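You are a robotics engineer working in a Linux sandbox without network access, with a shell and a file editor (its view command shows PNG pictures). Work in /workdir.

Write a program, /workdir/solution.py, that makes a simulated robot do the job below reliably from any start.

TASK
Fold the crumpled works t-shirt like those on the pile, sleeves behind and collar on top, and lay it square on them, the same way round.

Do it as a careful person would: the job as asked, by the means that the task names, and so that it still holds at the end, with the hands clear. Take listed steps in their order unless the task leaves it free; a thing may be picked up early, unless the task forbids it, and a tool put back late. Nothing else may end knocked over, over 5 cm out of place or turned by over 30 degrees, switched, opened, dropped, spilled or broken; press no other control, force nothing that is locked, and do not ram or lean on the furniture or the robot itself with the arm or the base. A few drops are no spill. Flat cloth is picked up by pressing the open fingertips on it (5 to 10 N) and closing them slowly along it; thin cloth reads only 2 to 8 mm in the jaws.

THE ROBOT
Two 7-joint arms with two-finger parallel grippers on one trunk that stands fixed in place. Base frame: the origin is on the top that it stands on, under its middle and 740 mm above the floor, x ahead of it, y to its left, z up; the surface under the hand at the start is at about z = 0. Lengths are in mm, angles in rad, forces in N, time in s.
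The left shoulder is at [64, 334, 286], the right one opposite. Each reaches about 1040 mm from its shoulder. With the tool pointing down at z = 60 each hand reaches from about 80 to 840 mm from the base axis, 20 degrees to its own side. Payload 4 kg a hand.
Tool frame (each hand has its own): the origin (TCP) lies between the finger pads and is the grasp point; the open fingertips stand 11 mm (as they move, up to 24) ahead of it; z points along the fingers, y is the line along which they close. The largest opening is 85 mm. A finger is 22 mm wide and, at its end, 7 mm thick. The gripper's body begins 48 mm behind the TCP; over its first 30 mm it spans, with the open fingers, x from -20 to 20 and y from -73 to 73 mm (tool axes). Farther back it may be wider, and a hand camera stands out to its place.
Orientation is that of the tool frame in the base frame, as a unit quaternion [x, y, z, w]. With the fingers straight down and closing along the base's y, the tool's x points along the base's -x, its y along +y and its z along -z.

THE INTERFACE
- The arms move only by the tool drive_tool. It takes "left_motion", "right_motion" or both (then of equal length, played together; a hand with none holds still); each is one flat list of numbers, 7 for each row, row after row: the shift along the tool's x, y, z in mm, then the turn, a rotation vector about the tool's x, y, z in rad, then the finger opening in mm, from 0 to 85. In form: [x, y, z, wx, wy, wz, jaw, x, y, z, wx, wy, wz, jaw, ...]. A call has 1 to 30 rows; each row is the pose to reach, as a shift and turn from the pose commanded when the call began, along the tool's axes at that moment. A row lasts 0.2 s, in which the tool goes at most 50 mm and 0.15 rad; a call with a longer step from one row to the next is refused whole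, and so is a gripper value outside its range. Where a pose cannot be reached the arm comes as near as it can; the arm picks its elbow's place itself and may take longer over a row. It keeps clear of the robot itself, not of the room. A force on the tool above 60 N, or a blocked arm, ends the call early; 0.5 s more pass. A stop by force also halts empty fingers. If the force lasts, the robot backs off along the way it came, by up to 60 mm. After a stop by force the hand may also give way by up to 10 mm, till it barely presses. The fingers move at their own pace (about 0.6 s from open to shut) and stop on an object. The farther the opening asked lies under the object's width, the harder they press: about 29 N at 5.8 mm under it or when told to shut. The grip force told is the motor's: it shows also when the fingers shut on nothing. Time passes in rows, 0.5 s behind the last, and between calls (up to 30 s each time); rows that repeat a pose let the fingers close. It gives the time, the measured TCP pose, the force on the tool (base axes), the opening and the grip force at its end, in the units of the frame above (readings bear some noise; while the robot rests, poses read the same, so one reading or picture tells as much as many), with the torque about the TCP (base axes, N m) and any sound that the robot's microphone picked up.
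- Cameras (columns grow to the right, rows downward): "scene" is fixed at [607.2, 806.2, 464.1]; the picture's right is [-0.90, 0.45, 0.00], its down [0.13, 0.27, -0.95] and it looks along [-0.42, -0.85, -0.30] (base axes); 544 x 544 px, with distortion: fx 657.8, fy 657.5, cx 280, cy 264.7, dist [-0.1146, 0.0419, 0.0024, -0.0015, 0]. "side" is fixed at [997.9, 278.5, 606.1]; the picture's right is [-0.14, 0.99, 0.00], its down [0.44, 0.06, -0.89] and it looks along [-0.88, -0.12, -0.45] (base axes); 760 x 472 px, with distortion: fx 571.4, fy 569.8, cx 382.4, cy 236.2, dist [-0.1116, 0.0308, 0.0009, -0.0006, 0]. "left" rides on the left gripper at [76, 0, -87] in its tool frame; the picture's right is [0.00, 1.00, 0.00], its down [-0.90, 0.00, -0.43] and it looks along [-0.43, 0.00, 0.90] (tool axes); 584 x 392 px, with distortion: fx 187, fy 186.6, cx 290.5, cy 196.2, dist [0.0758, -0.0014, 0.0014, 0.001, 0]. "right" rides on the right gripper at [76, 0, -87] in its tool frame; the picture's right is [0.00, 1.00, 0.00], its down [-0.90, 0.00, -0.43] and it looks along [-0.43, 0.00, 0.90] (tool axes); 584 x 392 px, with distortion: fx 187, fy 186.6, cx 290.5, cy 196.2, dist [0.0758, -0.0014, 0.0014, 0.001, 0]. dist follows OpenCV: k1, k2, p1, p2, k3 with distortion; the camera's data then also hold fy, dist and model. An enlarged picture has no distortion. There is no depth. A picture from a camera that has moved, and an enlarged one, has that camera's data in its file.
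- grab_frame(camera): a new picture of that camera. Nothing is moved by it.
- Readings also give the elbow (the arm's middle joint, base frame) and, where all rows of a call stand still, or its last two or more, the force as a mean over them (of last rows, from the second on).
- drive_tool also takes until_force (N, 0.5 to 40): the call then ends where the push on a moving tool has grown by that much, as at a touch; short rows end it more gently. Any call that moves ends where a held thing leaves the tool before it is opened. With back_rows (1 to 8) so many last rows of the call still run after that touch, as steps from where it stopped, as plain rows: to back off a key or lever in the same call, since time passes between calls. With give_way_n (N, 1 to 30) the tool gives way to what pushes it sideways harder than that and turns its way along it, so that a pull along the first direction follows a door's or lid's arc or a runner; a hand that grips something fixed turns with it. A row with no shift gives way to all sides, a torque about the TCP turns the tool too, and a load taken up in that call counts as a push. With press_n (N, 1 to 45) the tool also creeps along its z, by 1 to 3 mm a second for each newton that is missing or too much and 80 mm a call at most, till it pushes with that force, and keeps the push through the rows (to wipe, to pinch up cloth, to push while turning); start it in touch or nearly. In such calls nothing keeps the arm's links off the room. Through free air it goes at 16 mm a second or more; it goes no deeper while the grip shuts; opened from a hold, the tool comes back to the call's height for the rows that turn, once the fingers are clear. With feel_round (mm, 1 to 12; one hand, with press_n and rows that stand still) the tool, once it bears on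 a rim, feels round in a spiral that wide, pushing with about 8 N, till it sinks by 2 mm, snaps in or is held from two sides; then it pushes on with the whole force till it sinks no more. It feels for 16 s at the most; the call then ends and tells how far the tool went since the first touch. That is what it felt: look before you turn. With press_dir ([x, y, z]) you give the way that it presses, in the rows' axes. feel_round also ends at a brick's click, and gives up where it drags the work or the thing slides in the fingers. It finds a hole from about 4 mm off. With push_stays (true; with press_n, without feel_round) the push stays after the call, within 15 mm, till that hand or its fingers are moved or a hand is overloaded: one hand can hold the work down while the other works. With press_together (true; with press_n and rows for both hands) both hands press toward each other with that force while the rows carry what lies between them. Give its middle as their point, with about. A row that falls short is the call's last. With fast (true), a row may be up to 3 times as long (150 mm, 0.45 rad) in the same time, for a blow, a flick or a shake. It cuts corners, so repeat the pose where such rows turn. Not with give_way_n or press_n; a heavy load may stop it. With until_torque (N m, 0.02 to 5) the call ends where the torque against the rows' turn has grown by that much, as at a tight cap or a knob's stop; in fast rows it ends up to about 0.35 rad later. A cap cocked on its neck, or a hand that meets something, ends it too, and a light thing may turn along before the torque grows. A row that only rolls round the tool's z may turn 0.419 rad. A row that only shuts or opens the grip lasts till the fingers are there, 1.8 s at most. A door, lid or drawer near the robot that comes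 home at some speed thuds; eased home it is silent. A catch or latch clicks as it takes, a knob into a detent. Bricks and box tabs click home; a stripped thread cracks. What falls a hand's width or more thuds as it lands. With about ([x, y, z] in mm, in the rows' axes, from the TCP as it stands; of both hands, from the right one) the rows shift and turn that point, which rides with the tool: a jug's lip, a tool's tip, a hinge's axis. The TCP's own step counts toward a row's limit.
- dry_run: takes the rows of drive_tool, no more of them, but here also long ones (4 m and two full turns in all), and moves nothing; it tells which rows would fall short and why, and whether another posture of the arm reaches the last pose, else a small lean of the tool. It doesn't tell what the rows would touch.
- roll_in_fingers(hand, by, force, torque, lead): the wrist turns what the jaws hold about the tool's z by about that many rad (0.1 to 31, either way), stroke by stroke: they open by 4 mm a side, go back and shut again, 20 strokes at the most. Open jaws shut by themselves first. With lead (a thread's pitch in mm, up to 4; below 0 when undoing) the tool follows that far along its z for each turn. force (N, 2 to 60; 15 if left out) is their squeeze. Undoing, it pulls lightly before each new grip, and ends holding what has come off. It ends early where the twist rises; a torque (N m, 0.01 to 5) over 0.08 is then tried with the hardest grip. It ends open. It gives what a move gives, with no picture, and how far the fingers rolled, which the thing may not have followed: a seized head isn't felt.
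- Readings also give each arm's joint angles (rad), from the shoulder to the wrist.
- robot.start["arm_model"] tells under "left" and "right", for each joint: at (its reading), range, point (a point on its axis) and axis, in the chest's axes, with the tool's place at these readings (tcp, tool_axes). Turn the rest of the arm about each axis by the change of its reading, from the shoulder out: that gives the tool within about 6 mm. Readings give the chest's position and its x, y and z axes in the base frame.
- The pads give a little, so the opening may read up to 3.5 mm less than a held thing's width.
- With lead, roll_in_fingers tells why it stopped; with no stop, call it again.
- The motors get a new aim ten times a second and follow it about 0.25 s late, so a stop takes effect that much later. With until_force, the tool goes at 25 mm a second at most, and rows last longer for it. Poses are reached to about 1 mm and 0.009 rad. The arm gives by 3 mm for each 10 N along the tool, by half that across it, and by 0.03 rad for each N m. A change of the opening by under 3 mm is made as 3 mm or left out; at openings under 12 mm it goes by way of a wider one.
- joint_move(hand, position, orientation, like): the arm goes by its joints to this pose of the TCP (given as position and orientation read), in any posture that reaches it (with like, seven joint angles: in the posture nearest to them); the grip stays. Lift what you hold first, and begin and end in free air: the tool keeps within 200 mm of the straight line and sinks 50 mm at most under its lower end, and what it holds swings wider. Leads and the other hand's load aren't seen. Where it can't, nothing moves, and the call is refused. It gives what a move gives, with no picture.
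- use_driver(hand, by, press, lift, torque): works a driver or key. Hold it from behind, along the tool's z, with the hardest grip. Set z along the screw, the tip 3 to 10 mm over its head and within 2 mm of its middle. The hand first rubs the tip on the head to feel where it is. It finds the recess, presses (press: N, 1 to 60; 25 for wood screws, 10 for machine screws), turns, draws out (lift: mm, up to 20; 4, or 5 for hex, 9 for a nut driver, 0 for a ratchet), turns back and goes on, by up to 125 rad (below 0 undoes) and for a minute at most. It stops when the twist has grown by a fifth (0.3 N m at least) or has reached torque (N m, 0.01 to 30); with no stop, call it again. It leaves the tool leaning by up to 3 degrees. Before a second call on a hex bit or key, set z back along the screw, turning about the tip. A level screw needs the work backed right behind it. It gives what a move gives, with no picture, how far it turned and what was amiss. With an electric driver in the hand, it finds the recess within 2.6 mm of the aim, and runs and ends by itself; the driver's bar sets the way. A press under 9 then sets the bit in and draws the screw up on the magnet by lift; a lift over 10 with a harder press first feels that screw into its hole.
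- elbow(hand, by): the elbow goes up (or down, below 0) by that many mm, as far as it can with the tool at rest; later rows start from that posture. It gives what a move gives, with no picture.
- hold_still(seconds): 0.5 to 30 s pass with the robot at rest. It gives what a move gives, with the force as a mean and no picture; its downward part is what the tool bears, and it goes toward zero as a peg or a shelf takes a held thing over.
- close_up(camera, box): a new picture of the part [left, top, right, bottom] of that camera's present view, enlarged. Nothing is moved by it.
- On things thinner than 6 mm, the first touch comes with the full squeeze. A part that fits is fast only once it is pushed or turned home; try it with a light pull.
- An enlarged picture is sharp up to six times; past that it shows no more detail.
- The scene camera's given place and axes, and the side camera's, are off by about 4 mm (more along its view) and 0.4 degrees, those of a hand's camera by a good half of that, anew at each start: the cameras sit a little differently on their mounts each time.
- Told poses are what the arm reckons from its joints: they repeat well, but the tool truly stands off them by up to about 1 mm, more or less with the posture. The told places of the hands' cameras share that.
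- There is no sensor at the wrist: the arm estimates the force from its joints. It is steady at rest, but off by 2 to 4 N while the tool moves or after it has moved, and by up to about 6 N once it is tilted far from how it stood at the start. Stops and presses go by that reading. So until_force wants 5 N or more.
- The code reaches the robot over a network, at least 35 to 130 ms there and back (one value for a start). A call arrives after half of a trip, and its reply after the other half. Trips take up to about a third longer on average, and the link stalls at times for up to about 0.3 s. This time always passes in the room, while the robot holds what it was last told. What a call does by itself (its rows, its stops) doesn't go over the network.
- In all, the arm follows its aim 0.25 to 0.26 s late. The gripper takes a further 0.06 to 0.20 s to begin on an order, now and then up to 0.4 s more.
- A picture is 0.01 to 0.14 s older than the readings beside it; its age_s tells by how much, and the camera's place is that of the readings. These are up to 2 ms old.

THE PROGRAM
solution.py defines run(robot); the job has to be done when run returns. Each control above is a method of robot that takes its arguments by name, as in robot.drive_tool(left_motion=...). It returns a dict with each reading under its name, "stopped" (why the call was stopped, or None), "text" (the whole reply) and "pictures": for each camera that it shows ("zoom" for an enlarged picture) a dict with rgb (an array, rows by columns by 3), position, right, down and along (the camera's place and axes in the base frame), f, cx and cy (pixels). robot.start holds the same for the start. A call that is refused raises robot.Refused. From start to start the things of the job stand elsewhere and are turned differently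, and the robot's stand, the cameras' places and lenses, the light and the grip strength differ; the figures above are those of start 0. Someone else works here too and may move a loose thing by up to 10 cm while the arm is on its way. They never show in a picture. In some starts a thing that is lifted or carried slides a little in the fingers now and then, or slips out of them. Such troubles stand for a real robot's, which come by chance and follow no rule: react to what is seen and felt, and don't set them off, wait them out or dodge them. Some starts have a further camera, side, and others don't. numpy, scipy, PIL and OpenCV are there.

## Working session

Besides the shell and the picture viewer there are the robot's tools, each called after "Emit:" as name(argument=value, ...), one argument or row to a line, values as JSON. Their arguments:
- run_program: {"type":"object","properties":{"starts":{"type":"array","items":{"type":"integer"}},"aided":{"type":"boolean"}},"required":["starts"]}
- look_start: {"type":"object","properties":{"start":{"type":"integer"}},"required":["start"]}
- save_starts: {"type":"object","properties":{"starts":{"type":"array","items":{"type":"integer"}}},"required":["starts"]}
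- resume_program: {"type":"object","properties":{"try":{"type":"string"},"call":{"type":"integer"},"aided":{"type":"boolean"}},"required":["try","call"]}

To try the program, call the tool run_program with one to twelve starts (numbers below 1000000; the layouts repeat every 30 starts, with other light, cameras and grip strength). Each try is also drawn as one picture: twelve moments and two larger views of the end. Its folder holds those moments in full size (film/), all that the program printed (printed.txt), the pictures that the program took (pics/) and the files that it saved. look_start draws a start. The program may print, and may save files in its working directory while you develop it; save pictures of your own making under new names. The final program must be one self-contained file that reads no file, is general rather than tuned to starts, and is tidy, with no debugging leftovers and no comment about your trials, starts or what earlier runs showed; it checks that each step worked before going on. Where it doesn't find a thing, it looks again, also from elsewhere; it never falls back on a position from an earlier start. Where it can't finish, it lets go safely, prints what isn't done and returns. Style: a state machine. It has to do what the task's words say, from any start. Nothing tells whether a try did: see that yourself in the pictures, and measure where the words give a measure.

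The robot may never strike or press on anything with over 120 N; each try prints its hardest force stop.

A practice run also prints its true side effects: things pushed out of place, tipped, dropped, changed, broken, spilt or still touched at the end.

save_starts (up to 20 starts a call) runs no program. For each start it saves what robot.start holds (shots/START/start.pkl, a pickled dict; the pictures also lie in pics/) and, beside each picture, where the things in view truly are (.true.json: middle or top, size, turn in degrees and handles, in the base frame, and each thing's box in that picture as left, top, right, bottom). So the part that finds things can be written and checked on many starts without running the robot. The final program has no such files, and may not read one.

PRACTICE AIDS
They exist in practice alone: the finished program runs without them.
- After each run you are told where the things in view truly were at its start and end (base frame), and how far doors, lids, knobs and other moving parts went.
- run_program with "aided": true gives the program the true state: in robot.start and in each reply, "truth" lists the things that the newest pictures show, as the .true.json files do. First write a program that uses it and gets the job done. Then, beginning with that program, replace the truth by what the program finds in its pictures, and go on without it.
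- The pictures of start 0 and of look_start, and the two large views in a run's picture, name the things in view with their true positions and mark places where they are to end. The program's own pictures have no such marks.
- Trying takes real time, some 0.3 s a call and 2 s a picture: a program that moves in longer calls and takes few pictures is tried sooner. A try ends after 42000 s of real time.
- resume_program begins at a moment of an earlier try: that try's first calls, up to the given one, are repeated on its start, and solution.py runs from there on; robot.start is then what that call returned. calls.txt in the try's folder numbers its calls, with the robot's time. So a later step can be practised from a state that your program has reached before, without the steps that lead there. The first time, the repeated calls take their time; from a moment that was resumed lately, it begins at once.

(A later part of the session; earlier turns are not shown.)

Emit:
run_program(
  starts=[0,3,17,7,1,10,16,20,29,26,22,25],
  aided=true,
)

```text
start 0: the program ran to its end; ended at 23 s after 16 calls; force stops 0; side effects: wear tee is still touched; picture: runs/005_start0/film.png
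truly, at the start (base frame, mm): works t-shirt middle [305.0, 158.0, 45.0], its own corners (two of the hem, then the upper outer ends) [[293.0, 157.0, 55.0], [337.0, 78.0, 2.0], [296.0, 133.0, 1.0], [427.0, 190.0, 1.0]], the middle of its top edge [343.0, 163.0, 4.0], 13% lying open; folded works t-shirt middle [600.0, 426.0, 29.0], turned 46.0 degrees; folded works t-shirt middle [592.0, 444.0, 9.0], turned 44.0 degrees
truly, at the end (base frame, mm): works t-shirt middle [643.0, -22.0, 575.0], its own corners (two of the hem, then the upper outer ends) [[640.0, -46.0, 672.0], [657.0, 65.0, 551.0], [715.0, -67.0, 225.0], [635.0, -37.0, 860.0]], the middle of its top edge [666.0, 40.0, 568.0], 8% lying open; folded works t-shirt middle [600.0, 426.0, 29.0], turned 46.0 degrees
1.489, 2.416]
above t=6.9 real=18 L=[479.5, 619.8, 450.1] w=85.3 F=[0.0, 0.6, 0.5] R=[414.8, 187.3, 230.4] w=85.3 F=[0.0, -1.1, 1.0] stop=None
    [[293.0, 157.0, 55.0], [337.0, 78.0, 2.0], [296.0, 133.0, 1.0], [427.0, 190.0, 1.0]] [343.0, 163.0, 4.0] 0.13
(391, 584, 3) {'position': array([341.2, 167.3, 317.4]), 'right': array([-0.2525,  0.9676,  0.0022]), 'down': array([0.8744, 0.2272, 0.4289]), 'along': array([ 0.4145,  0.1102, -0.9034]), 'f': 308.0, 'cx': 293.1, 'cy': 303.2, 'age_s': 0.025}
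down t=8.7 real=40 L=[479.5, 619.7, 450.1] w=85.3 F=[0.0, 0.7, 0.4] R=[417.1, 186.7, 30.4] w=50.5 F=[0.6, -0.8, 0.0] stop=None
    [[294.0, 157.0, 54.0], [337.0, 78.0, 1.0], [296.0, 133.0, 1.0], [434.0, 192.0, 5.0]] [343.0, 163.0, 4.0] 0.13
STOP stopped in row 1 (right hand): the force on the tool changed by as much as was asked; the commanded pose now lies on the row's line, as far along as the tool got
touch t=9.8 real=85 L=[479.5, 619.7, 450.0] w=85.3 F=[-0.1, 0.7, 0.4] R=[416.6, 186.8, 27.0] w=50.5 F=[1.0, 0.6, 3.4] stop=stopped in row 1 (right hand): the force on the tool changed by as much as was asked; the commanded pose now lies on the row's line, as far along as the tool got
    text: stopped in row 1 (right hand): the force on the tool changed by as much as was asked; the commanded pose now lies on the row's line, as far along as the tool got
    [[294.0, 158.0, 54.0], [337.0, 78.0, 1.0], [296.0, 133.0, 1.0], [435.0, 192.0, 4.0]] [343.0, 163.0, 4.0] 0.13
shut t=12.1 real=170 L=[479.5, 619.7, 450.1] w=85.3 F=[0.1, 0.6, 0.4] R=[416.5, 188.2, 28.6] w=4.9 F=[-0.4, 0.0, 7.3] stop=None
    [[296.0, 158.0, 54.0], [337.0, 78.0, 1.0], [296.0, 133.0, 1.0], [434.0, 185.0, 14.0]] [343.0, 163.0, 4.0] 0.13
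up t=18.6 real=385 L=[650.0, 500.1, 379.7] w=85.3 F=[-0.1, 1.1, 0.6] R=[620.6, -37.4, 846.0] w=4.3 F=[0.7, 3.5, -2.1] stop=None
    [[646.0, -47.0, 672.0], [677.0, 63.0, 551.0], [737.0, -73.0, 228.0], [636.0, -37.0, 860.0]] [682.0, 38.0, 569.0] 0.08
still t=21.5 real=462 L=[650.0, 500.1, 379.7] w=85.3 F=[-1.0, 1.4, 0.8] R=[619.9, -37.5, 845.4] w=4.3 F=[1.2, 3.3, -1.8] stop=None
    [[642.0, -46.0, 672.0], [658.0, 64.0, 551.0], [722.0, -69.0, 226.0], [635.0, -37.0, 860.0]] [667.0, 39.0, 568.0] 0.08
still t=23.3 real=505 L=[650.0, 500.0, 379.7] w=85.3 F=[-1.0, 1.5, 0.9] R=[619.9, -37.5, 845.4] w=4.3 F=[1.2, 3.3, -1.8] stop=None
    [[640.0, -46.0, 672.0], [657.0, 65.0, 551.0], [715.0, -67.0, 225.0], [635.0, -37.0, 860.0]] [666.0, 40.0, 568.0] 0.08
wall 80057.03618693352

start 3: the program ran to its end; ended at 35 s after 16 calls; force stops 0; side effects: wear tee is still touched; picture: runs/005_start3/film.png
truly, at the start (base frame, mm): works t-shirt middle [314.0, 144.0, 45.0], its own corners (two of the hem, then the upper outer ends) [[304.0, 150.0, 55.0], [290.0, 60.0, 2.0], [291.0, 129.0, 1.0], [430.0, 94.0, 1.0]], the middle of its top edge [347.0, 124.0, 4.0], 13% lying open; folded works t-shirt middle [600.0, 426.0, 29.0], turned 46.0 degrees; folded works t-shirt middle [592.0, 444.0, 9.0], turned 44.0 degrees
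truly, at the end (base frame, mm): works t-shirt middle [656.0, -7.0, 618.0], its own corners (two of the hem, then the upper outer ends) [[707.0, -17.0, 666.0], [627.0, -87.0, 610.0], [713.0, -47.0, 414.0], [643.0, 82.0, 412.0]], the middle of its top edge [709.0, 11.0, 387.0], 8% lying open; folded works t-shirt middle [600.0, 426.0, 29.0], turned 46.0 degrees; folded works t-shirt middle [592.0, 444.0, 9.0], turned 44.0 degrees
-2.882]
above t=19.7 real=53 L=[479.6, 619.5, 449.9] w=85.2 F=[-0.5, -2.3, 0.6] R=[293.3, 71.6, 230.3] w=85.2 F=[-1.2, 0.5, 2.9] stop=None
    [[304.0, 150.0, 55.0], [290.0, 60.0, 2.0], [291.0, 129.0, 1.0], [430.0, 94.0, 1.0]] [347.0, 124.0, 4.0] 0.13
(391, 584, 3) {'position': array([273.7,  -1. , 317.2]), 'right': array([-0.9624,  0.2718, -0.0017]), 'down': array([0.2448, 0.8692, 0.4297]), 'along': array([ 0.1183,  0.4131, -0.903 ]), 'f': 308.0, 'cx': 293.1, 'cy': 303.2, 'age_s': 0.111}
down t=21.4 real=93 L=[479.5, 619.4, 450.0] w=85.2 F=[-0.7, -2.5, 0.5] R=[292.5, 73.8, 35.0] w=51.6 F=[-2.9, -0.6, 13.2] stop=None
    [[304.0, 140.0, 50.0], [291.0, 61.0, 1.0], [293.0, 131.0, 1.0], [434.0, 95.0, 1.0]] [348.0, 126.0, 4.0] 0.13
STOP stopped in row 1 (right hand): the force on the tool changed by as much as was asked; the commanded pose now lies on the row's line, as far along as the tool got
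touch t=22.5 real=146 L=[479.6, 619.5, 449.9] w=85.2 F=[-0.7, -2.5, 0.4] R=[293.9, 73.1, 34.7] w=61.2 F=[-0.8, 0.2, 4.2] stop=stopped in row 1 (right hand): the force on the tool changed by as much as was asked; the commanded pose now lies on the row's line, as far along as the tool got
    text: stopped in row 1 (right hand): the force on the tool changed by as much as was asked; the commanded pose now lies on the row's line, as far along as the tool got
    [[305.0, 141.0, 50.0], [293.0, 60.0, 1.0], [293.0, 132.0, 1.0], [435.0, 96.0, 1.0]] [349.0, 127.0, 4.0] 0.13
shut t=25.0 real=266 L=[479.6, 619.5, 450.0] w=85.2 F=[-0.6, -2.4, 0.5] R=[294.3, 72.8, 40.6] w=7.9 F=[1.0, 1.5, 8.5] stop=None
    [[307.0, 140.0, 49.0], [297.0, 57.0, 1.0], [294.0, 132.0, 1.0], [435.0, 96.0, 2.0]] [349.0, 127.0, 4.0] 0.13
up t=30.9 real=472 L=[650.6, 500.0, 379.7] w=85.2 F=[-1.7, 1.1, -1.3] R=[618.7, -37.8, 848.7] w=6.8 F=[-0.2, 1.6, 1.5] stop=None
    [[712.0, -19.0, 667.0], [628.0, -90.0, 612.0], [724.0, -51.0, 417.0], [655.0, 81.0, 412.0]] [724.0, 7.0, 389.0] 0.08
still t=33.6 real=554 L=[650.4, 499.8, 380.1] w=85.2 F=[-1.7, 1.3, -1.6] R=[618.5, -37.4, 848.5] w=6.8 F=[-0.2, 1.7, 1.5] stop=None
    [[707.0, -16.0, 665.0], [627.0, -88.0, 611.0], [711.0, -46.0, 413.0], [637.0, 81.0, 412.0]] [706.0, 12.0, 386.0] 0.08
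still t=35.3 real=601 L=[650.4, 499.8, 380.1] w=85.2 F=[-1.7, 1.4, -1.6] R=[618.5, -37.4, 848.5] w=6.8 F=[-0.1, 1.7, 1.5] stop=None
    [[707.0, -17.0, 666.0], [627.0, -87.0, 610.0], [713.0, -47.0, 414.0], [643.0, 82.0, 412.0]] [709.0, 11.0, 387.0] 0.08
wall 80162.87710046768

start 17: the program ran to its end; ended at 20 s after 15 calls; force stops 0; side effects: wear tee is still touched; picture: runs/005_start17/film.png
truly, at the start (base frame, mm): works t-shirt middle [291.0, 141.0, 45.0], its own corners (two of the hem, then the upper outer ends) [[279.0, 139.0, 55.0], [331.0, 65.0, 1.0], [285.0, 115.0, 1.0], [409.0, 186.0, 1.0]], the middle of its top edge [328.0, 151.0, 4.0], 13% lying open; folded works t-shirt middle [600.0, 426.0, 29.0], turned 46.0 degrees; folded works t-shirt middle [592.0, 444.0, 9.0], turned 44.0 degrees
truly, at the end (base frame, mm): works t-shirt middle [663.0, -18.0, 663.0], its own corners (two of the hem, then the upper outer ends) [[689.0, -30.0, 760.0], [703.0, -114.0, 533.0], [642.0, -15.0, 372.0], [675.0, 63.0, 602.0]], the middle of its top edge [698.0, 0.0, 547.0], 8% lying open; folded works t-shirt middle [600.0, 426.0, 29.0], turned 46.0 degrees; folded works t-shirt middle [592.0, 444.0, 9.0], turned 44.0 degrees
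wall 79504.28584313393
top
jm left [-0.61  0.54  0.    0.66 -0.    1.94 -2.83] 0.0 [-0.592, 0.543, 0.042, 0.66, -0.026, 1.941, -2.824]
jm right [ 1.11  0.57 -0.    1.33 -0.    1.24  2.73] 0.0 [1.082, 0.572, -0.059, 1.326, 0.038, 1.244, 2.698]
above t=5.4 real=16 L=[480.2, 619.7, 449.9] w=85.2 F=[0.2, -2.8, 1.7] R=[290.3, 141.1, 229.5] w=85.2 F=[1.1, -1.8, -0.5] stop=None
    [[279.0, 139.0, 55.0], [331.0, 65.0, 1.0], [285.0, 115.0, 1.0], [409.0, 186.0, 1.0]] [328.0, 151.0, 4.0] 0.13
(391, 584, 3) {'position': array([231.7,  91.8, 316.5]), 'right': array([-0.6414,  0.7672, -0.0019]), 'down': array([0.6918, 0.5794, 0.4312]), 'along': array([ 0.3319,  0.2753, -0.9023]), 'f': 308.0, 'cx': 293.1, 'cy': 303.2, 'age_s': 0.117}
down t=7.2 real=62 L=[480.3, 619.6, 449.9] w=85.2 F=[0.2, -2.8, 1.7] R=[291.1, 141.1, 95.7] w=40.5 F=[-0.1, -0.7, 1.6] stop=None
    [[279.0, 139.0, 40.0], [331.0, 65.0, 1.0], [285.0, 115.0, 1.0], [409.0, 186.0, 1.0]] [329.0, 151.0, 3.0] 0.13
shut t=9.4 real=163 L=[480.3, 619.6, 449.9] w=85.2 F=[0.2, -2.8, 1.6] R=[291.2, 141.4, 96.1] w=5.2 F=[1.1, -0.6, 1.3] stop=None
    [[278.0, 138.0, 40.0], [331.0, 65.0, 1.0], [285.0, 115.0, 1.0], [409.0, 186.0, 1.0]] [328.0, 151.0, 3.0] 0.13
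up t=15.1 real=358 L=[649.6, 501.3, 380.8] w=85.2 F=[-0.1, -1.3, 0.2] R=[621.2, -40.2, 848.6] w=5.2 F=[-2.2, -1.5, 1.7] stop=None
    [[692.0, -31.0, 761.0], [716.0, -122.0, 538.0], [664.0, -18.0, 372.0], [691.0, 61.0, 602.0]] [716.0, -3.0, 550.0] 0.08
still t=17.9 real=472 L=[649.7, 500.7, 379.3] w=85.2 F=[-0.5, -2.0, -0.4] R=[620.7, -40.7, 848.2] w=5.2 F=[-1.5, 0.1, 1.9] stop=None
    [[689.0, -29.0, 760.0], [703.0, -113.0, 533.0], [638.0, -14.0, 373.0], [673.0, 64.0, 602.0]] [696.0, 2.0, 547.0] 0.08
still t=19.6 real=534 L=[649.7, 500.7, 379.3] w=85.2 F=[-0.4, -1.8, -0.4] R=[620.7, -40.8, 848.2] w=5.2 F=[-1.4, 0.1, 2.0] stop=None
    [[689.0, -30.0, 760.0], [703.0, -114.0, 533.0], [642.0, -15.0, 372.0], [675.0, 63.0, 602.0]] [698.0, 0.0, 547.0] 0.08
wall 80038.30752491951

start 7: the program ran to its end; ended at 12 s after 5 calls; force stops 0; side effects: none; picture: runs/005_start7/film.png
truly, at the start (base frame, mm): works t-shirt middle [191.0, 38.0, 45.0], its own corners (two of the hem, then the upper outer ends) [[180.0, 42.0, 55.0], [185.0, -48.0, 1.0], [172.0, 19.0, 1.0], [315.0, 14.0, 1.0]], the middle of its top edge [228.0, 26.0, 4.0], 13% lying open; folded works t-shirt middle [530.0, 356.0, 29.0], turned 46.0 degrees; folded works t-shirt middle [522.0, 373.0, 9.0], turned 44.0 degrees
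truly, at the end (base frame, mm): works t-shirt middle [191.0, 38.0, 45.0], its own corners (two of the hem, then the upper outer ends) [[180.0, 42.0, 55.0], [185.0, -48.0, 1.0], [172.0, 19.0, 1.0], [315.0, 14.0, 1.0]], the middle of its top edge [228.0, 26.0, 4.0], 13% lying open; folded works t-shirt middle [564.0, 390.0, 29.0], turned 47.0 degrees; folded works t-shirt middle [551.0, 403.0, 9.0], turned 44.0 degrees
wall 79503.21483206749
push
jm left [ 0.27  0.25 -0.    1.94 -0.    0.95  2.09] 0.0 [0.264, 0.251, -0.012, 1.944, 0.005, 0.946, 2.08]
beside t=6.0 real=19 L=[405.3, 232.7, 34.5] w=0.0 F=[-0.2, 1.5, 1.4] R=[441.7, -128.4, 314.4] w=85.1 F=[0.1, 0.2, 0.1] stop=None
    [[180.0, 42.0, 55.0], [185.0, -48.0, 1.0], [172.0, 19.0, 1.0], [315.0, 14.0, 1.0]] [228.0, 26.0, 4.0] 0.13
pushed t=9.4 real=37 L=[456.6, 282.2, 35.8] w=0.0 F=[0.4, 1.7, 0.3] R=[441.7, -128.3, 314.3] w=85.1 F=[0.1, 0.3, 0.1] stop=None
    [[180.0, 42.0, 55.0], [185.0, -48.0, 1.0], [172.0, 19.0, 1.0], [315.0, 14.0, 1.0]] [228.0, 26.0, 4.0] 0.13
[([564.0, 390.0, 29.0], 47.0), ([551.0, 403.0, 9.0], 44.0)]
wall 79550.67805218697

start 1: the program ran to its end; ended at 28 s after 10 calls; force stops 0; side effects: none; picture: runs/005_start1/film.png
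truly, at the start (base frame, mm): works t-shirt middle [355.0, 189.0, 45.0], its own corners (two of the hem, then the upper outer ends) [[344.0, 194.0, 55.0], [337.0, 104.0, 2.0], [334.0, 172.0, 1.0], [474.0, 147.0, 1.0]], the middle of its top edge [390.0, 171.0, 4.0], 13% lying open; folded works t-shirt middle [671.0, 497.0, 29.0], turned 46.0 degrees; folded works t-shirt middle [663.0, 514.0, 9.0], turned 44.0 degrees
truly, at the end (base frame, mm): works t-shirt middle [355.0, 189.0, 45.0], its own corners (two of the hem, then the upper outer ends) [[344.0, 194.0, 55.0], [337.0, 104.0, 2.0], [334.0, 172.0, 1.0], [474.0, 147.0, 1.0]], the middle of its top edge [390.0, 171.0, 4.0], 13% lying open; folded works t-shirt middle [662.0, 478.0, 29.0], turned 46.0 degrees; folded works t-shirt middle [655.0, 496.0, 9.0], turned 43.0 degrees
wall 79502.01528263092
drag
jm left [-0.23  0.75 -0.    1.09  0.    1.3   2.58] 0.0 [-0.236, 0.752, -0.023, 1.087, 0.021, 1.304, 2.566]
STOP stopped in row 1 (left hand): the force on the tool changed by as much as was asked; the commanded pose now lies on the row's line, as far along as the tool got
touch t=18.7 real=53 L=[636.3, 461.5, 49.6] w=85.2 F=[0.7, 1.1, 1.3] R=[375.4, 18.7, 324.3] w=85.2 F=[0.2, -0.3, 0.1] stop=stopped in row 1 (left hand): the force on the tool changed by as much as was asked; the commanded pose now lies on the row's line, as far along as the tool got
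    text: stopped in row 1 (left hand): the force on the tool changed by as much as was asked; the commanded pose now lies on the row's line, as far along as the tool got
    [[344.0, 194.0, 55.0], [337.0, 104.0, 2.0], [334.0, 172.0, 1.0], [474.0, 147.0, 1.0]] [390.0, 171.0, 4.0] 0.13
dragged t=20.1 real=62 L=[608.7, 433.6, 47.2] w=85.2 F=[0.9, 2.3, 4.1] R=[375.3, 18.7, 324.3] w=85.2 F=[0.2, -0.3, 0.1] stop=None
    [[344.0, 194.0, 55.0], [337.0, 104.0, 2.0], [334.0, 172.0, 1.0], [474.0, 147.0, 1.0]] [390.0, 171.0, 4.0] 0.13
shut t=23.3 real=82 L=[608.1, 434.1, 60.1] w=0.0 F=[-1.1, 2.4, 7.1] R=[375.3, 18.7, 324.3] w=85.2 F=[0.2, -0.3, 0.1] stop=None
    [[344.0, 194.0, 55.0], [337.0, 104.0, 2.0], [334.0, 172.0, 1.0], [474.0, 147.0, 1.0]] [390.0, 171.0, 4.0] 0.13
STOP stopped in row 1 (left hand): the held thing left the tool; the commanded pose is now the measured one
lift t=24.2 real=87 L=[608.3, 433.0, 87.4] w=0.0 F=[0.1, 1.6, 0.3] R=[375.3, 18.7, 324.3] w=85.2 F=[0.2, -0.3, 0.1] stop=stopped in row 1 (left hand): the held thing left the tool; the commanded pose is now the measured one
    text: stopped in row 1 (left hand): the held thing left the tool; the commanded pose is now the measured one
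    [[344.0, 194.0, 55.0], [337.0, 104.0, 2.0], [334.0, 172.0, 1.0], [474.0, 147.0, 1.0]] [390.0, 171.0, 4.0] 0.13
[([662.0, 478.0, 29.0], 46.0), ([655.0, 496.0, 9.0], 43.0)]
wall 79603.17264437675

start 10: the program ran to its end; ended at 11 s after 6 calls; force stops 0; side effects: none; picture: runs/005_start10/film.png
truly, at the start (base frame, mm): works t-shirt middle [153.0, -135.0, 45.0], its own corners (two of the hem, then the upper outer ends) [[160.0, -125.0, 55.0], [71.0, -110.0, 1.0], [139.0, -113.0, 1.0], [102.0, -251.0, 1.0]], the middle of its top edge [133.0, -169.0, 4.0], 13% lying open; folded works t-shirt middle [127.0, -576.0, 29.0], turned -89.0 degrees; folded works t-shirt middle [145.0, -583.0, 9.0], turned -91.0 degrees
truly, at the end (base frame, mm): works t-shirt middle [153.0, -135.0, 45.0], its own corners (two of the hem, then the upper outer ends) [[160.0, -125.0, 55.0], [71.0, -110.0, 1.0], [139.0, -113.0, 1.0], [102.0, -251.0, 1.0]], the middle of its top edge [133.0, -169.0, 4.0], 13% lying open; folded works t-shirt middle [127.0, -576.0, 29.0], turned -89.0 degrees; folded works t-shirt middle [145.0, -583.0, 9.0], turned -91.0 degrees
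wall 79562.18748617172
look
REFUSED it found no way there; nothing moved
jm left [-0.36 -0.03  0.    1.05  0.    2.01 -2.78] 0.159 [0.78, 0.55, 0.122, 0.925, -0.065, 1.669, 2.459]
look t=0.0 real=1 L=[459.0, -24.3, 365.3] w=85.0 F=[0.0, 0.0, 0.0] R=[416.1, -627.0, 298.4] w=85.0 F=[0.0, 0.0, 0.0] stop=None
    [[160.0, -125.0, 55.0], [71.0, -110.0, 1.0], [139.0, -113.0, 1.0], [102.0, -251.0, 1.0]] [133.0, -169.0, 4.0] 0.13
REFUSED it found no way there; nothing moved
jm right [-0.36 -0.03  0.    1.05  0.    2.01 -2.78] 0.158 [-0.564, 0.38, 0.201, 1.414, -0.077, 1.354, -2.375]
look t=0.0 real=2 L=[459.0, -24.3, 365.3] w=85.0 F=[0.0, 0.0, 0.0] R=[416.1, -627.0, 298.4] w=85.0 F=[0.0, 0.0, 0.0] stop=None
    [[160.0, -125.0, 55.0], [71.0, -110.0, 1.0], [139.0, -113.0, 1.0], [102.0, -251.0, 1.0]] [133.0, -169.0, 4.0] 0.13
still t=11.2 real=31 L=[459.0, -24.3, 365.3] w=85.0 F=[0.0, 0.0, 0.1] R=[416.1, -626.9, 298.4] w=85.0 F=[0.0, 0.0, 0.0] stop=None
    [[160.0, -125.0, 55.0], [71.0, -110.0, 1.0], [139.0, -113.0, 1.0], [102.0, -251.0, 1.0]] [133.0, -169.0, 4.0] 0.13
wall 79593.18023347855

start 16: the program ran to its end; ended at 12 s after 6 calls; force stops 0; side effects: none; picture: runs/005_start16/film.png
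truly, at the start (base frame, mm): works t-shirt middle [171.0, -153.0, 45.0], its own corners (two of the hem, then the upper outer ends) [[172.0, -141.0, 55.0], [86.0, -169.0, 1.0], [147.0, -140.0, 1.0], [180.0, -278.0, 1.0]], the middle of its top edge [169.0, -191.0, 4.0], 13% lying open; folded works t-shirt middle [426.0, -459.0, 29.0], turned -44.0 degrees; folded works t-shirt middle [443.0, -451.0, 9.0], turned -46.0 degrees
truly, at the end (base frame, mm): works t-shirt middle [171.0, -153.0, 45.0], its own corners (two of the hem, then the upper outer ends) [[172.0, -141.0, 55.0], [86.0, -169.0, 1.0], [147.0, -140.0, 1.0], [180.0, -278.0, 1.0]], the middle of its top edge [169.0, -191.0, 4.0], 13% lying open; folded works t-shirt middle [426.0, -459.0, 29.0], turned -44.0 degrees; folded works t-shirt middle [443.0, -451.0, 9.0], turned -46.0 degrees
wall 79562.45130586624
look
REFUSED it found no way there; nothing moved
jm left [-0.36 -0.03  0.    1.05 -0.    2.01 -2.78] 0.159 [0.768, 0.623, 0.005, 0.73, -0.002, 1.789, 2.375]
look t=0.0 real=1 L=[457.0, -54.3, 386.7] w=85.2 F=[0.0, 0.0, 0.0] R=[386.1, -494.2, 367.9] w=85.2 F=[0.0, 0.0, 0.0] stop=None
    [[172.0, -141.0, 55.0], [86.0, -169.0, 1.0], [147.0, -140.0, 1.0], [180.0, -278.0, 1.0]] [169.0, -191.0, 4.0] 0.13
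REFUSED it found no way there; nothing moved
jm right [-0.36 -0.03  0.    1.05  0.    2.01 -2.78] 0.159 [0.065, 0.127, 0.625, 1.548, -0.075, 1.491, -2.58]
look t=0.0 real=2 L=[457.0, -54.3, 386.7] w=85.2 F=[0.0, 0.0, 0.0] R=[386.1, -494.2, 367.9] w=85.2 F=[0.0, 0.0, 0.0] stop=None
    [[172.0, -141.0, 55.0], [86.0, -169.0, 1.0], [147.0, -140.0, 1.0], [180.0, -278.0, 1.0]] [169.0, -191.0, 4.0] 0.13
still t=11.7 real=31 L=[457.1, -54.2, 386.7] w=85.2 F=[0.0, 0.2, 0.0] R=[386.2, -494.1, 367.9] w=85.2 F=[-0.3, 0.1, 0.1] stop=None
    [[172.0, -141.0, 55.0], [86.0, -169.0, 1.0], [147.0, -140.0, 1.0], [180.0, -278.0, 1.0]] [169.0, -191.0, 4.0] 0.13
wall 79593.35482025146

start 20: the program ran to its end; ended at 11 s after 6 calls; force stops 0; side effects: none; picture: runs/005_start20/film.png
truly, at the start (base frame, mm): works t-shirt middle [125.0, 127.0, 45.0], its own corners (two of the hem, then the upper outer ends) [[122.0, 115.0, 55.0], [211.0, 134.0, 1.0], [146.0, 111.0, 1.0], [129.0, 253.0, 1.0]], the middle of its top edge [131.0, 165.0, 4.0], 13% lying open
truly, at the end (base frame, mm): works t-shirt middle [125.0, 127.0, 45.0], its own corners (two of the hem, then the upper outer ends) [[122.0, 115.0, 55.0], [211.0, 134.0, 1.0], [146.0, 111.0, 1.0], [129.0, 253.0, 1.0]], the middle of its top edge [131.0, 165.0, 4.0], 13% lying open
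wall 79561.82742333412
look
REFUSED it found no way there; nothing moved
jm left [-0.36 -0.03  0.    1.05  0.    2.01 -2.78] 0.159 [0.244, 0.396, 0.939, 1.522, -0.323, 1.388, -2.424]
look t=0.0 real=1 L=[461.2, 495.2, 303.0] w=85.1 F=[0.0, 0.0, 0.0] R=[375.3, 28.7, 328.9] w=85.1 F=[0.0, 0.0, 0.0] stop=None
    [[122.0, 115.0, 55.0], [211.0, 134.0, 1.0], [146.0, 111.0, 1.0], [129.0, 253.0, 1.0]] [131.0, 165.0, 4.0] 0.13
REFUSED it found no way there; nothing moved
jm right [-0.36 -0.03  0.    1.05  0.    2.01 -2.78] 0.16 [0.878, 0.401, 0.051, 1.279, -0.021, 1.459, 2.309]
look t=0.0 real=2 L=[461.2, 495.2, 303.0] w=85.1 F=[0.0, 0.0, 0.0] R=[375.3, 28.7, 328.9] w=85.1 F=[0.0, 0.0, 0.0] stop=None
    [[122.0, 115.0, 55.0], [211.0, 134.0, 1.0], [146.0, 111.0, 1.0], [129.0, 253.0, 1.0]] [131.0, 165.0, 4.0] 0.13
still t=11.3 real=31 L=[461.2, 495.2, 303.1] w=85.1 F=[0.2, 0.0, 0.1] R=[375.3, 28.7, 328.9] w=85.1 F=[0.1, -0.1, -0.2] stop=None
    [[122.0, 115.0, 55.0], [211.0, 134.0, 1.0], [146.0, 111.0, 1.0], [129.0, 253.0, 1.0]] [131.0, 165.0, 4.0] 0.13
wall 79592.7428946495

start 29: the program ran to its end; ended at 11 s after 6 calls; force stops 0; side effects: none; picture: runs/005_start29/film.png
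truly, at the start (base frame, mm): works t-shirt middle [144.0, 125.0, 45.0], its own corners (two of the hem, then the upper outer ends) [[133.0, 121.0, 55.0], [192.0, 53.0, 1.0], [141.0, 99.0, 1.0], [257.0, 182.0, 1.0]], the middle of its top edge [181.0, 138.0, 4.0], 13% lying open; folded works t-shirt middle [123.0, 626.0, 29.0], turned 91.0 degrees
truly, at the end (base frame, mm): works t-shirt middle [144.0, 125.0, 45.0], its own corners (two of the hem, then the upper outer ends) [[133.0, 121.0, 55.0], [192.0, 53.0, 1.0], [141.0, 99.0, 1.0], [257.0, 182.0, 1.0]], the middle of its top edge [181.0, 138.0, 4.0], 13% lying open; folded works t-shirt middle [123.0, 626.0, 29.0], turned 91.0 degrees
wall 79504.91790819168
look
REFUSED it found no way there; nothing moved
jm left [-0.36 -0.03  0.    1.05 -0.    2.01 -2.78] 0.159 [0.017, 0.14, 0.548, 1.588, -0.073, 1.436, -2.601]
look t=0.0 real=1 L=[392.8, 488.3, 349.3] w=85.1 F=[0.0, 0.0, 0.0] R=[373.2, 43.1, 279.1] w=85.1 F=[0.0, 0.0, 0.0] stop=None
    [[133.0, 121.0, 55.0], [192.0, 53.0, 1.0], [141.0, 99.0, 1.0], [257.0, 182.0, 1.0]] [181.0, 138.0, 4.0] 0.13
REFUSED it found no way there; nothing moved
jm right [-0.36 -0.03  0.    1.05  0.    2.01 -2.78] 0.158 [0.874, 0.449, 0.009, 1.368, -0.005, 1.325, 2.276]
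look t=0.0 real=1 L=[392.8, 488.3, 349.3] w=85.1 F=[0.0, 0.0, 0.0] R=[373.2, 43.1, 279.1] w=85.1 F=[0.0, 0.0, 0.0] stop=None
    [[133.0, 121.0, 55.0], [192.0, 53.0, 1.0], [141.0, 99.0, 1.0], [257.0, 182.0, 1.0]] [181.0, 138.0, 4.0] 0.13
still t=11.2 real=32 L=[392.6, 488.5, 349.2] w=85.1 F=[-0.1, -0.3, -0.2] R=[373.2, 43.1, 279.0] w=85.1 F=[-0.2, -0.2, -0.1] stop=None
    [[133.0, 121.0, 55.0], [192.0, 53.0, 1.0], [141.0, 99.0, 1.0], [257.0, 182.0, 1.0]] [181.0, 138.0, 4.0] 0.13
wall 79537.12388014793

start 26: the program ran to its end; ended at 11 s after 6 calls; force stops 0; side effects: none; picture: runs/005_start26/film.png
truly, at the start (base frame, mm): works t-shirt middle [197.0, -35.0, 45.0], its own corners (two of the hem, then the upper outer ends) [[186.0, -38.0, 55.0], [237.0, -112.0, 1.0], [191.0, -61.0, 1.0], [316.0, 8.0, 1.0]], the middle of its top edge [235.0, -27.0, 4.0], 13% lying open
truly, at the end (base frame, mm): works t-shirt middle [197.0, -35.0, 45.0], its own corners (two of the hem, then the upper outer ends) [[186.0, -38.0, 55.0], [237.0, -112.0, 1.0], [191.0, -61.0, 1.0], [316.0, 8.0, 1.0]], the middle of its top edge [235.0, -27.0, 4.0], 13% lying open
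wall 79504.05026960373
look
REFUSED it found no way there; nothing moved
jm left [-0.36 -0.03  0.    1.05 -0.    2.01 -2.78] 0.159 [0.691, 0.513, 0.002, 0.925, 0.002, 1.703, 2.452]
look t=0.0 real=1 L=[459.3, 0.1, 384.9] w=85.3 F=[0.0, 0.0, 0.0] R=[451.5, -404.0, 377.9] w=85.3 F=[0.0, 0.0, 0.0] stop=None
    [[186.0, -38.0, 55.0], [237.0, -112.0, 1.0], [191.0, -61.0, 1.0], [316.0, 8.0, 1.0]] [235.0, -27.0, 4.0] 0.13
REFUSED it found no way there; nothing moved
jm right [-0.36 -0.03  0.    1.05  0.    2.01 -2.78] 0.159 [0.578, 0.274, 1.047, 1.433, -0.239, 1.566, -2.688]
look t=0.0 real=2 L=[459.3, 0.1, 384.9] w=85.3 F=[0.0, 0.0, 0.0] R=[451.5, -404.0, 377.9] w=85.3 F=[0.0, 0.0, 0.0] stop=None
    [[186.0, -38.0, 55.0], [237.0, -112.0, 1.0], [191.0, -61.0, 1.0], [316.0, 8.0, 1.0]] [235.0, -27.0, 4.0] 0.13
still t=11.3 real=33 L=[459.3, 0.1, 384.9] w=85.3 F=[0.0, 0.0, 0.0] R=[451.5, -404.0, 377.9] w=85.3 F=[-0.3, -0.2, -0.2] stop=None
    [[186.0, -38.0, 55.0], [237.0, -112.0, 1.0], [191.0, -61.0, 1.0], [316.0, 8.0, 1.0]] [235.0, -27.0, 4.0] 0.13
wall 79537.54634356499

start 22: the program ran to its end; ended at 11 s after 6 calls; force stops 0; side effects: none; picture: runs/005_start22/film.png
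truly, at the start (base frame, mm): works t-shirt middle [399.0, 171.0, 45.0], its own corners (two of the hem, then the upper outer ends) [[388.0, 175.0, 55.0], [390.0, 85.0, 1.0], [379.0, 152.0, 1.0], [522.0, 142.0, 1.0]], the middle of its top edge [435.0, 157.0, 4.0], 13% lying open
truly, at the end (base frame, mm): works t-shirt middle [399.0, 171.0, 45.0], its own corners (two of the hem, then the upper outer ends) [[388.0, 175.0, 55.0], [390.0, 85.0, 1.0], [379.0, 152.0, 1.0], [522.0, 142.0, 1.0]], the middle of its top edge [435.0, 157.0, 4.0], 13% lying open
wall 79562.79641509056
look
REFUSED it found no way there; nothing moved
jm left [-0.36 -0.03  0.    1.05  0.    2.01 -2.78] 0.158 [-0.08, 0.147, 0.49, 1.466, -0.07, 1.545, -2.573]
look t=0.0 real=1 L=[392.6, 505.1, 383.8] w=85.1 F=[0.0, 0.0, 0.0] R=[373.8, 37.7, 303.3] w=85.1 F=[0.0, 0.0, 0.0] stop=None
    [[388.0, 175.0, 55.0], [390.0, 85.0, 1.0], [379.0, 152.0, 1.0], [522.0, 142.0, 1.0]] [435.0, 157.0, 4.0] 0.13
REFUSED it found no way there; nothing moved
jm right [-0.36 -0.03  0.    1.05 -0.    2.01 -2.78] 0.158 [0.866, 0.426, 0.007, 1.323, -0.003, 1.393, 2.283]
look t=0.0 real=2 L=[392.6, 505.1, 383.8] w=85.1 F=[0.0, 0.0, 0.0] R=[373.8, 37.7, 303.3] w=85.1 F=[0.0, 0.0, 0.0] stop=None
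    [[388.0, 175.0, 55.0], [390.0, 85.0, 1.0], [379.0, 152.0, 1.0], [522.0, 142.0, 1.0]] [435.0, 157.0, 4.0] 0.13
still t=11.3 real=31 L=[392.6, 505.1, 383.8] w=85.1 F=[0.1, 0.0, 0.0] R=[373.8, 37.7, 303.3] w=85.1 F=[0.0, 0.0, -0.1] stop=None
    [[388.0, 175.0, 55.0], [390.0, 85.0, 1.0], [379.0, 152.0, 1.0], [522.0, 142.0, 1.0]] [435.0, 157.0, 4.0] 0.13
wall 79593.9134440422

start 25: the program ran to its end; ended at 11 s after 6 calls; force stops 0; side effects: none; picture: runs/005_start25/film.png
truly, at the start (base frame, mm): works t-shirt middle [202.0, -133.0, 45.0], its own corners (two of the hem, then the upper outer ends) [[214.0, -131.0, 55.0], [165.0, -55.0, 1.0], [209.0, -107.0, 1.0], [82.0, -173.0, 1.0]], the middle of its top edge [164.0, -141.0, 4.0], 13% lying open; folded works t-shirt middle [177.0, -626.0, 29.0], turned -89.0 degrees; folded works t-shirt middle [195.0, -633.0, 9.0], turned -91.0 degrees
truly, at the end (base frame, mm): works t-shirt middle [202.0, -133.0, 45.0], its own corners (two of the hem, then the upper outer ends) [[214.0, -131.0, 55.0], [165.0, -55.0, 1.0], [209.0, -107.0, 1.0], [82.0, -173.0, 1.0]], the middle of its top edge [164.0, -141.0, 4.0], 13% lying open; folded works t-shirt middle [177.0, -626.0, 29.0], turned -89.0 degrees; folded works t-shirt middle [195.0, -633.0, 9.0], turned -91.0 degrees
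wall 79498.5643928051
look
REFUSED it found no way there; nothing moved
jm left [-0.36 -0.03  0.    1.05 -0.    2.01 -2.78] 0.159 [0.81, 0.648, 0.07, 0.684, -0.044, 1.812, 2.377]
look t=0.0 real=1 L=[454.3, -66.7, 386.3] w=85.1 F=[0.0, 0.0, 0.0] R=[422.6, -639.0, 322.0] w=85.1 F=[0.0, 0.0, 0.0] stop=None
    [[214.0, -131.0, 55.0], [165.0, -55.0, 1.0], [209.0, -107.0, 1.0], [82.0, -173.0, 1.0]] [164.0, -141.0, 4.0] 0.13
REFUSED it found no way there; nothing moved
jm right [-0.36 -0.03  0.    1.05 -0.    2.01 -2.78] 0.159 [-0.482, 0.408, 0.358, 1.312, -0.141, 1.447, -2.311]
look t=0.0 real=2 L=[454.3, -66.7, 386.3] w=85.1 F=[0.0, 0.0, 0.0] R=[422.6, -639.0, 322.0] w=85.1 F=[0.0, 0.0, 0.0] stop=None
    [[214.0, -131.0, 55.0], [165.0, -55.0, 1.0], [209.0, -107.0, 1.0], [82.0, -173.0, 1.0]] [164.0, -141.0, 4.0] 0.13
still t=11.2 real=33 L=[454.4, -66.7, 386.3] w=85.1 F=[0.3, -0.5, 0.1] R=[422.6, -639.0, 322.0] w=85.1 F=[0.0, 0.0, 0.0] stop=None
    [[214.0, -131.0, 55.0], [165.0, -55.0, 1.0], [209.0, -107.0, 1.0], [82.0, -173.0, 1.0]] [164.0, -141.0, 4.0] 0.13
wall 79531.75996637344
```

```bash
cd /workdir; grep -H wall runs/*/printed.txt; paste - - < /tmp/load.txt | awk 'NR%4==1' | head -20
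```

```text
runs/005_start0/printed.txt:wall 79552.11238074303
runs/005_start0/printed.txt:wall 80057.03618693352
runs/005_start1/printed.txt:wall 79502.01528263092
runs/005_start1/printed.txt:wall 79603.17264437675
runs/005_start10/printed.txt:wall 79562.18748617172
runs/005_start10/printed.txt:wall 79593.18023347855
runs/005_start16/printed.txt:wall 79562.45130586624
runs/005_start16/printed.txt:wall 79593.35482025146
runs/005_start17/printed.txt:wall 79504.28584313393
runs/005_start17/printed.txt:wall 80038.30752491951
runs/005_start20/printed.txt:wall 79561.82742333412
runs/005_start20/printed.txt:wall 79592.7428946495
runs/005_start22/printed.txt:wall 79562.79641509056
runs/005_start22/printed.txt:wall 79593.9134440422
runs/005_start25/printed.txt:wall 79498.5643928051
runs/005_start25/printed.txt:wall 79531.75996637344
runs/005_start26/printed.txt:wall 79504.05026960373
runs/005_start26/printed.txt:wall 79537.54634356499
runs/005_start29/printed.txt:wall 79504.91790819168
runs/005_start29/printed.txt:wall 79537.12388014793
runs/005_start3/printed.txt:wall 79562.28994441032
runs/005_start3/printed.txt:wall 80162.87710046768
runs/005_start7/printed.txt:wall 79503.21483206749
runs/005_start7/printed.txt:wall 79550.67805218697
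21:23:30	0.00 0.02 0.00 4/131 1252
21:25:31	0.08 0.04 0.01 2/150 1318
21:27:31	0.04 0.05 0.01 2/141 1462
21:29:31	0.00 0.03 0.00 1/141 1474
21:31:31	0.02 0.03 0.00 2/139 1486
21:33:31	0.00 0.01 0.00 1/137 1498
21:35:31	0.00 0.00 0.00 1/132 1511
21:37:31	0.00 0.00 0.00 2/127 1551
```

```bash
cd /workdir
ls runs/005_start0/pics runs/005_start0; python3 - <<'E'
import cv2,glob,numpy as np
rows=[]
for s in (0,3,17):
    fs=sorted(glob.glob(f'runs/005_start{s}/pics/*.png')); fs=[f for f in fs if '000_' not in f]
    print(fs)
    z=[f for f in fs if 'zoom' in f]; r=[f for f in fs if 'right' in f]
    rows.append(np.hstack([cv2.resize(cv2.imread(f),(584,391)) for f in (z[0],r[1],z[1])]))
cv2.imwrite('v/a.png',np.vstack(rows))
E
```

```text
runs/005_start0:
calls.txt
film
film.png
pics
printed.txt
solution.py

runs/005_start0/pics:
000_left.json
000_left.png
000_right.json
000_right.png
000_scene.json
000_scene.png
000_side.json
000_side.png
004_right.json
004_right.png
005_zoom.json
005_zoom.png
010_right.json
010_right.png
013_left.json
013_left.png
014_right.json
014_right.png
015_side.json
015_side.png
017_left.json
017_left.png
018_zoom.json
018_zoom.png
['runs/005_start0/pics/004_right.png', 'runs/005_start0/pics/005_zoom.png', 'runs/005_start0/pics/010_right.png', 'runs/005_start0/pics/013_left.png', 'runs/005_start0/pics/014_right.png', 'runs/005_start0/pics/015_side.png', 'runs/005_start0/pics/017_left.png', 'runs/005_start0/pics/018_zoom.png']
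['runs/005_start3/pics/004_right.png', 'runs/005_start3/pics/005_zoom.png', 'runs/005_start3/pics/010_right.png', 'runs/005_start3/pics/013_left.png', 'runs/005_start3/pics/014_right.png', 'runs/005_start3/pics/015_side.png', 'runs/005_start3/pics/017_left.png', 'runs/005_start3/pics/018_zoom.png']
['runs/005_start17/pics/004_right.png', 'runs/005_start17/pics/005_zoom.png', 'runs/005_start17/pics/008_right.png', 'runs/005_start17/pics/011_left.png', 'runs/005_start17/pics/012_right.png', 'runs/005_start17/pics/013_side.png', 'runs/005_start17/pics/015_left.png', 'runs/005_start17/pics/016_zoom.png']
```

View /workdir/v/a.png

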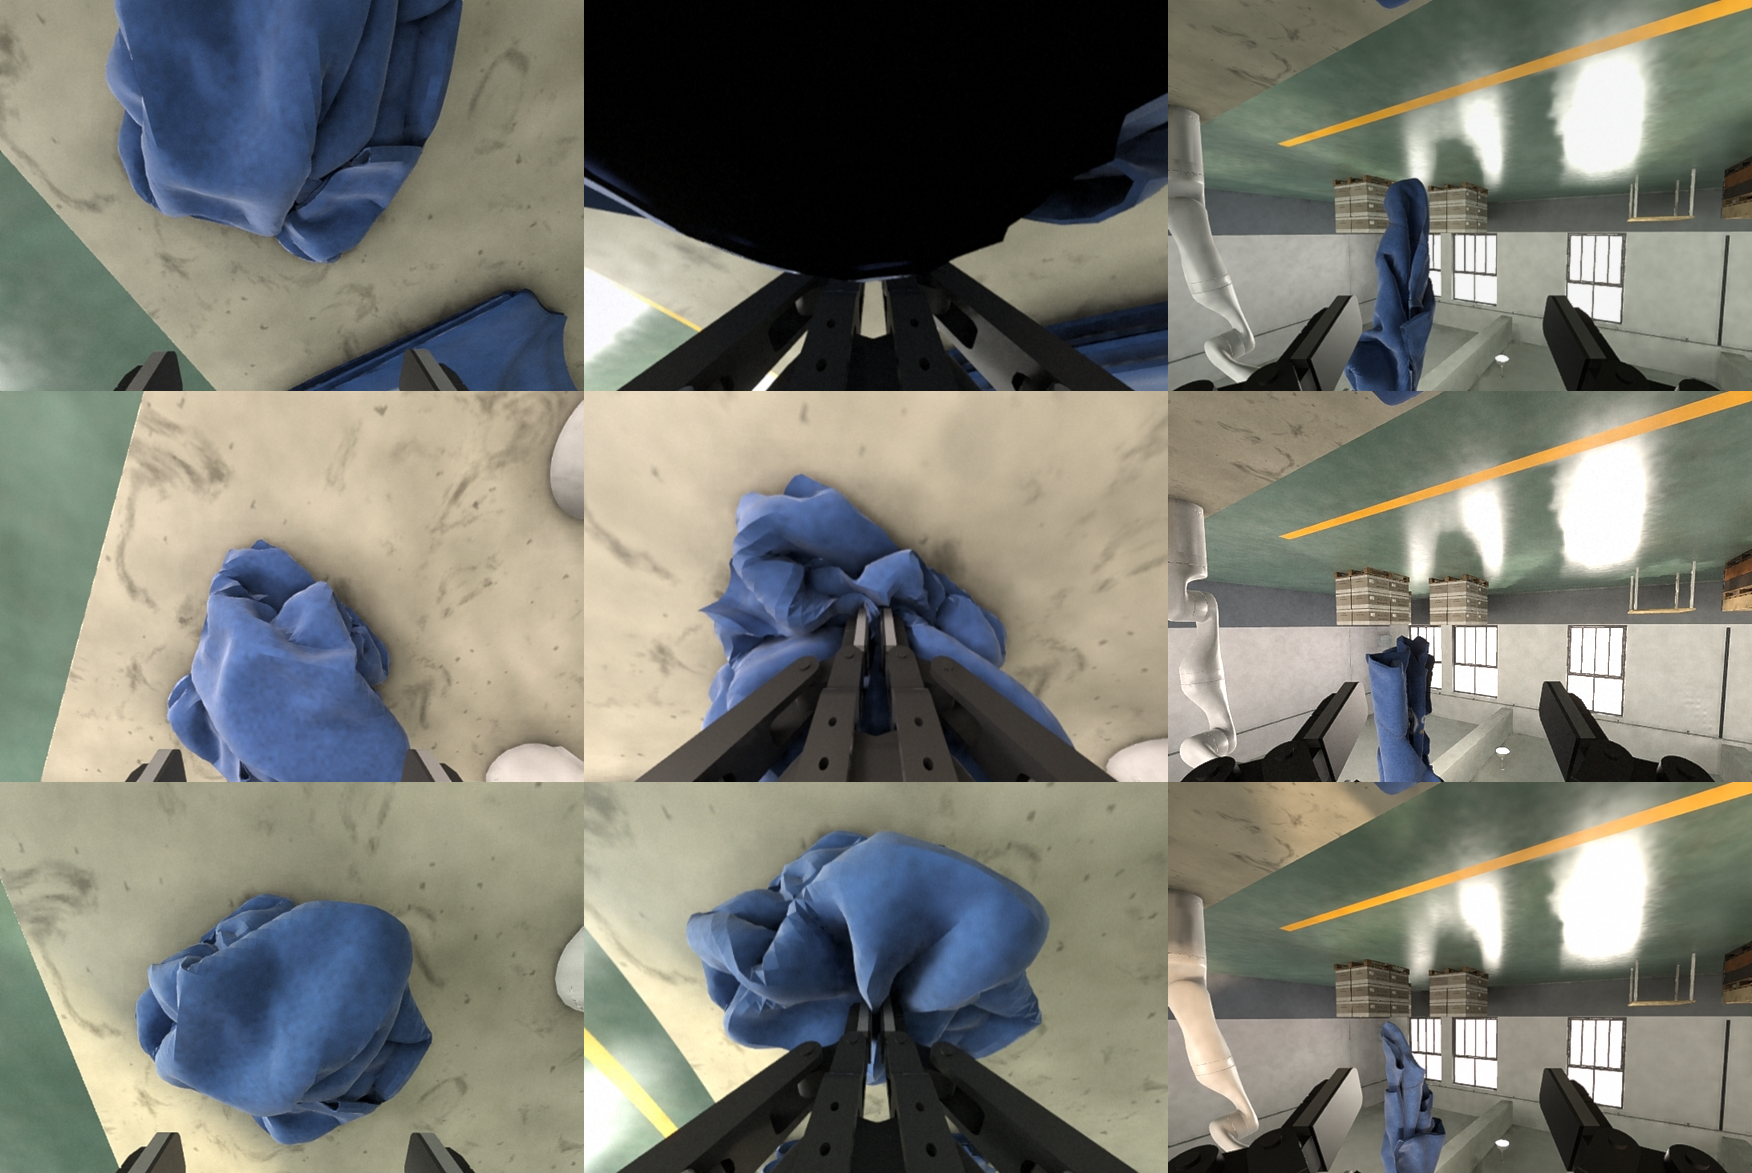

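```bash
cd /workdir; python3 - <<'E'
import cv2,glob,numpy as np
rows=[]
for s in (0,3,17):
    fs=sorted(glob.glob(f'runs/005_start{s}/pics/*.png')); fs=[f for f in fs if '000_' not in f]
    l=[f for f in fs if 'left' in f]; r=[f for f in fs if 'right' in f]
    a=cv2.imread(l[-1])[::-1,::-1][:300,200:400]
    film=sorted(glob.glob(f'runs/005_start{s}/film/*.png'))
    rows.append(np.hstack([cv2.resize(a,(260,391)),cv2.resize(cv2.imread(r[-1]),(584,391)),cv2.resize(cv2.imread(film[-1]),(391,391))]))
cv2.imwrite('v/a.png',np.vstack(rows))
E
```

```text
(no output)
```

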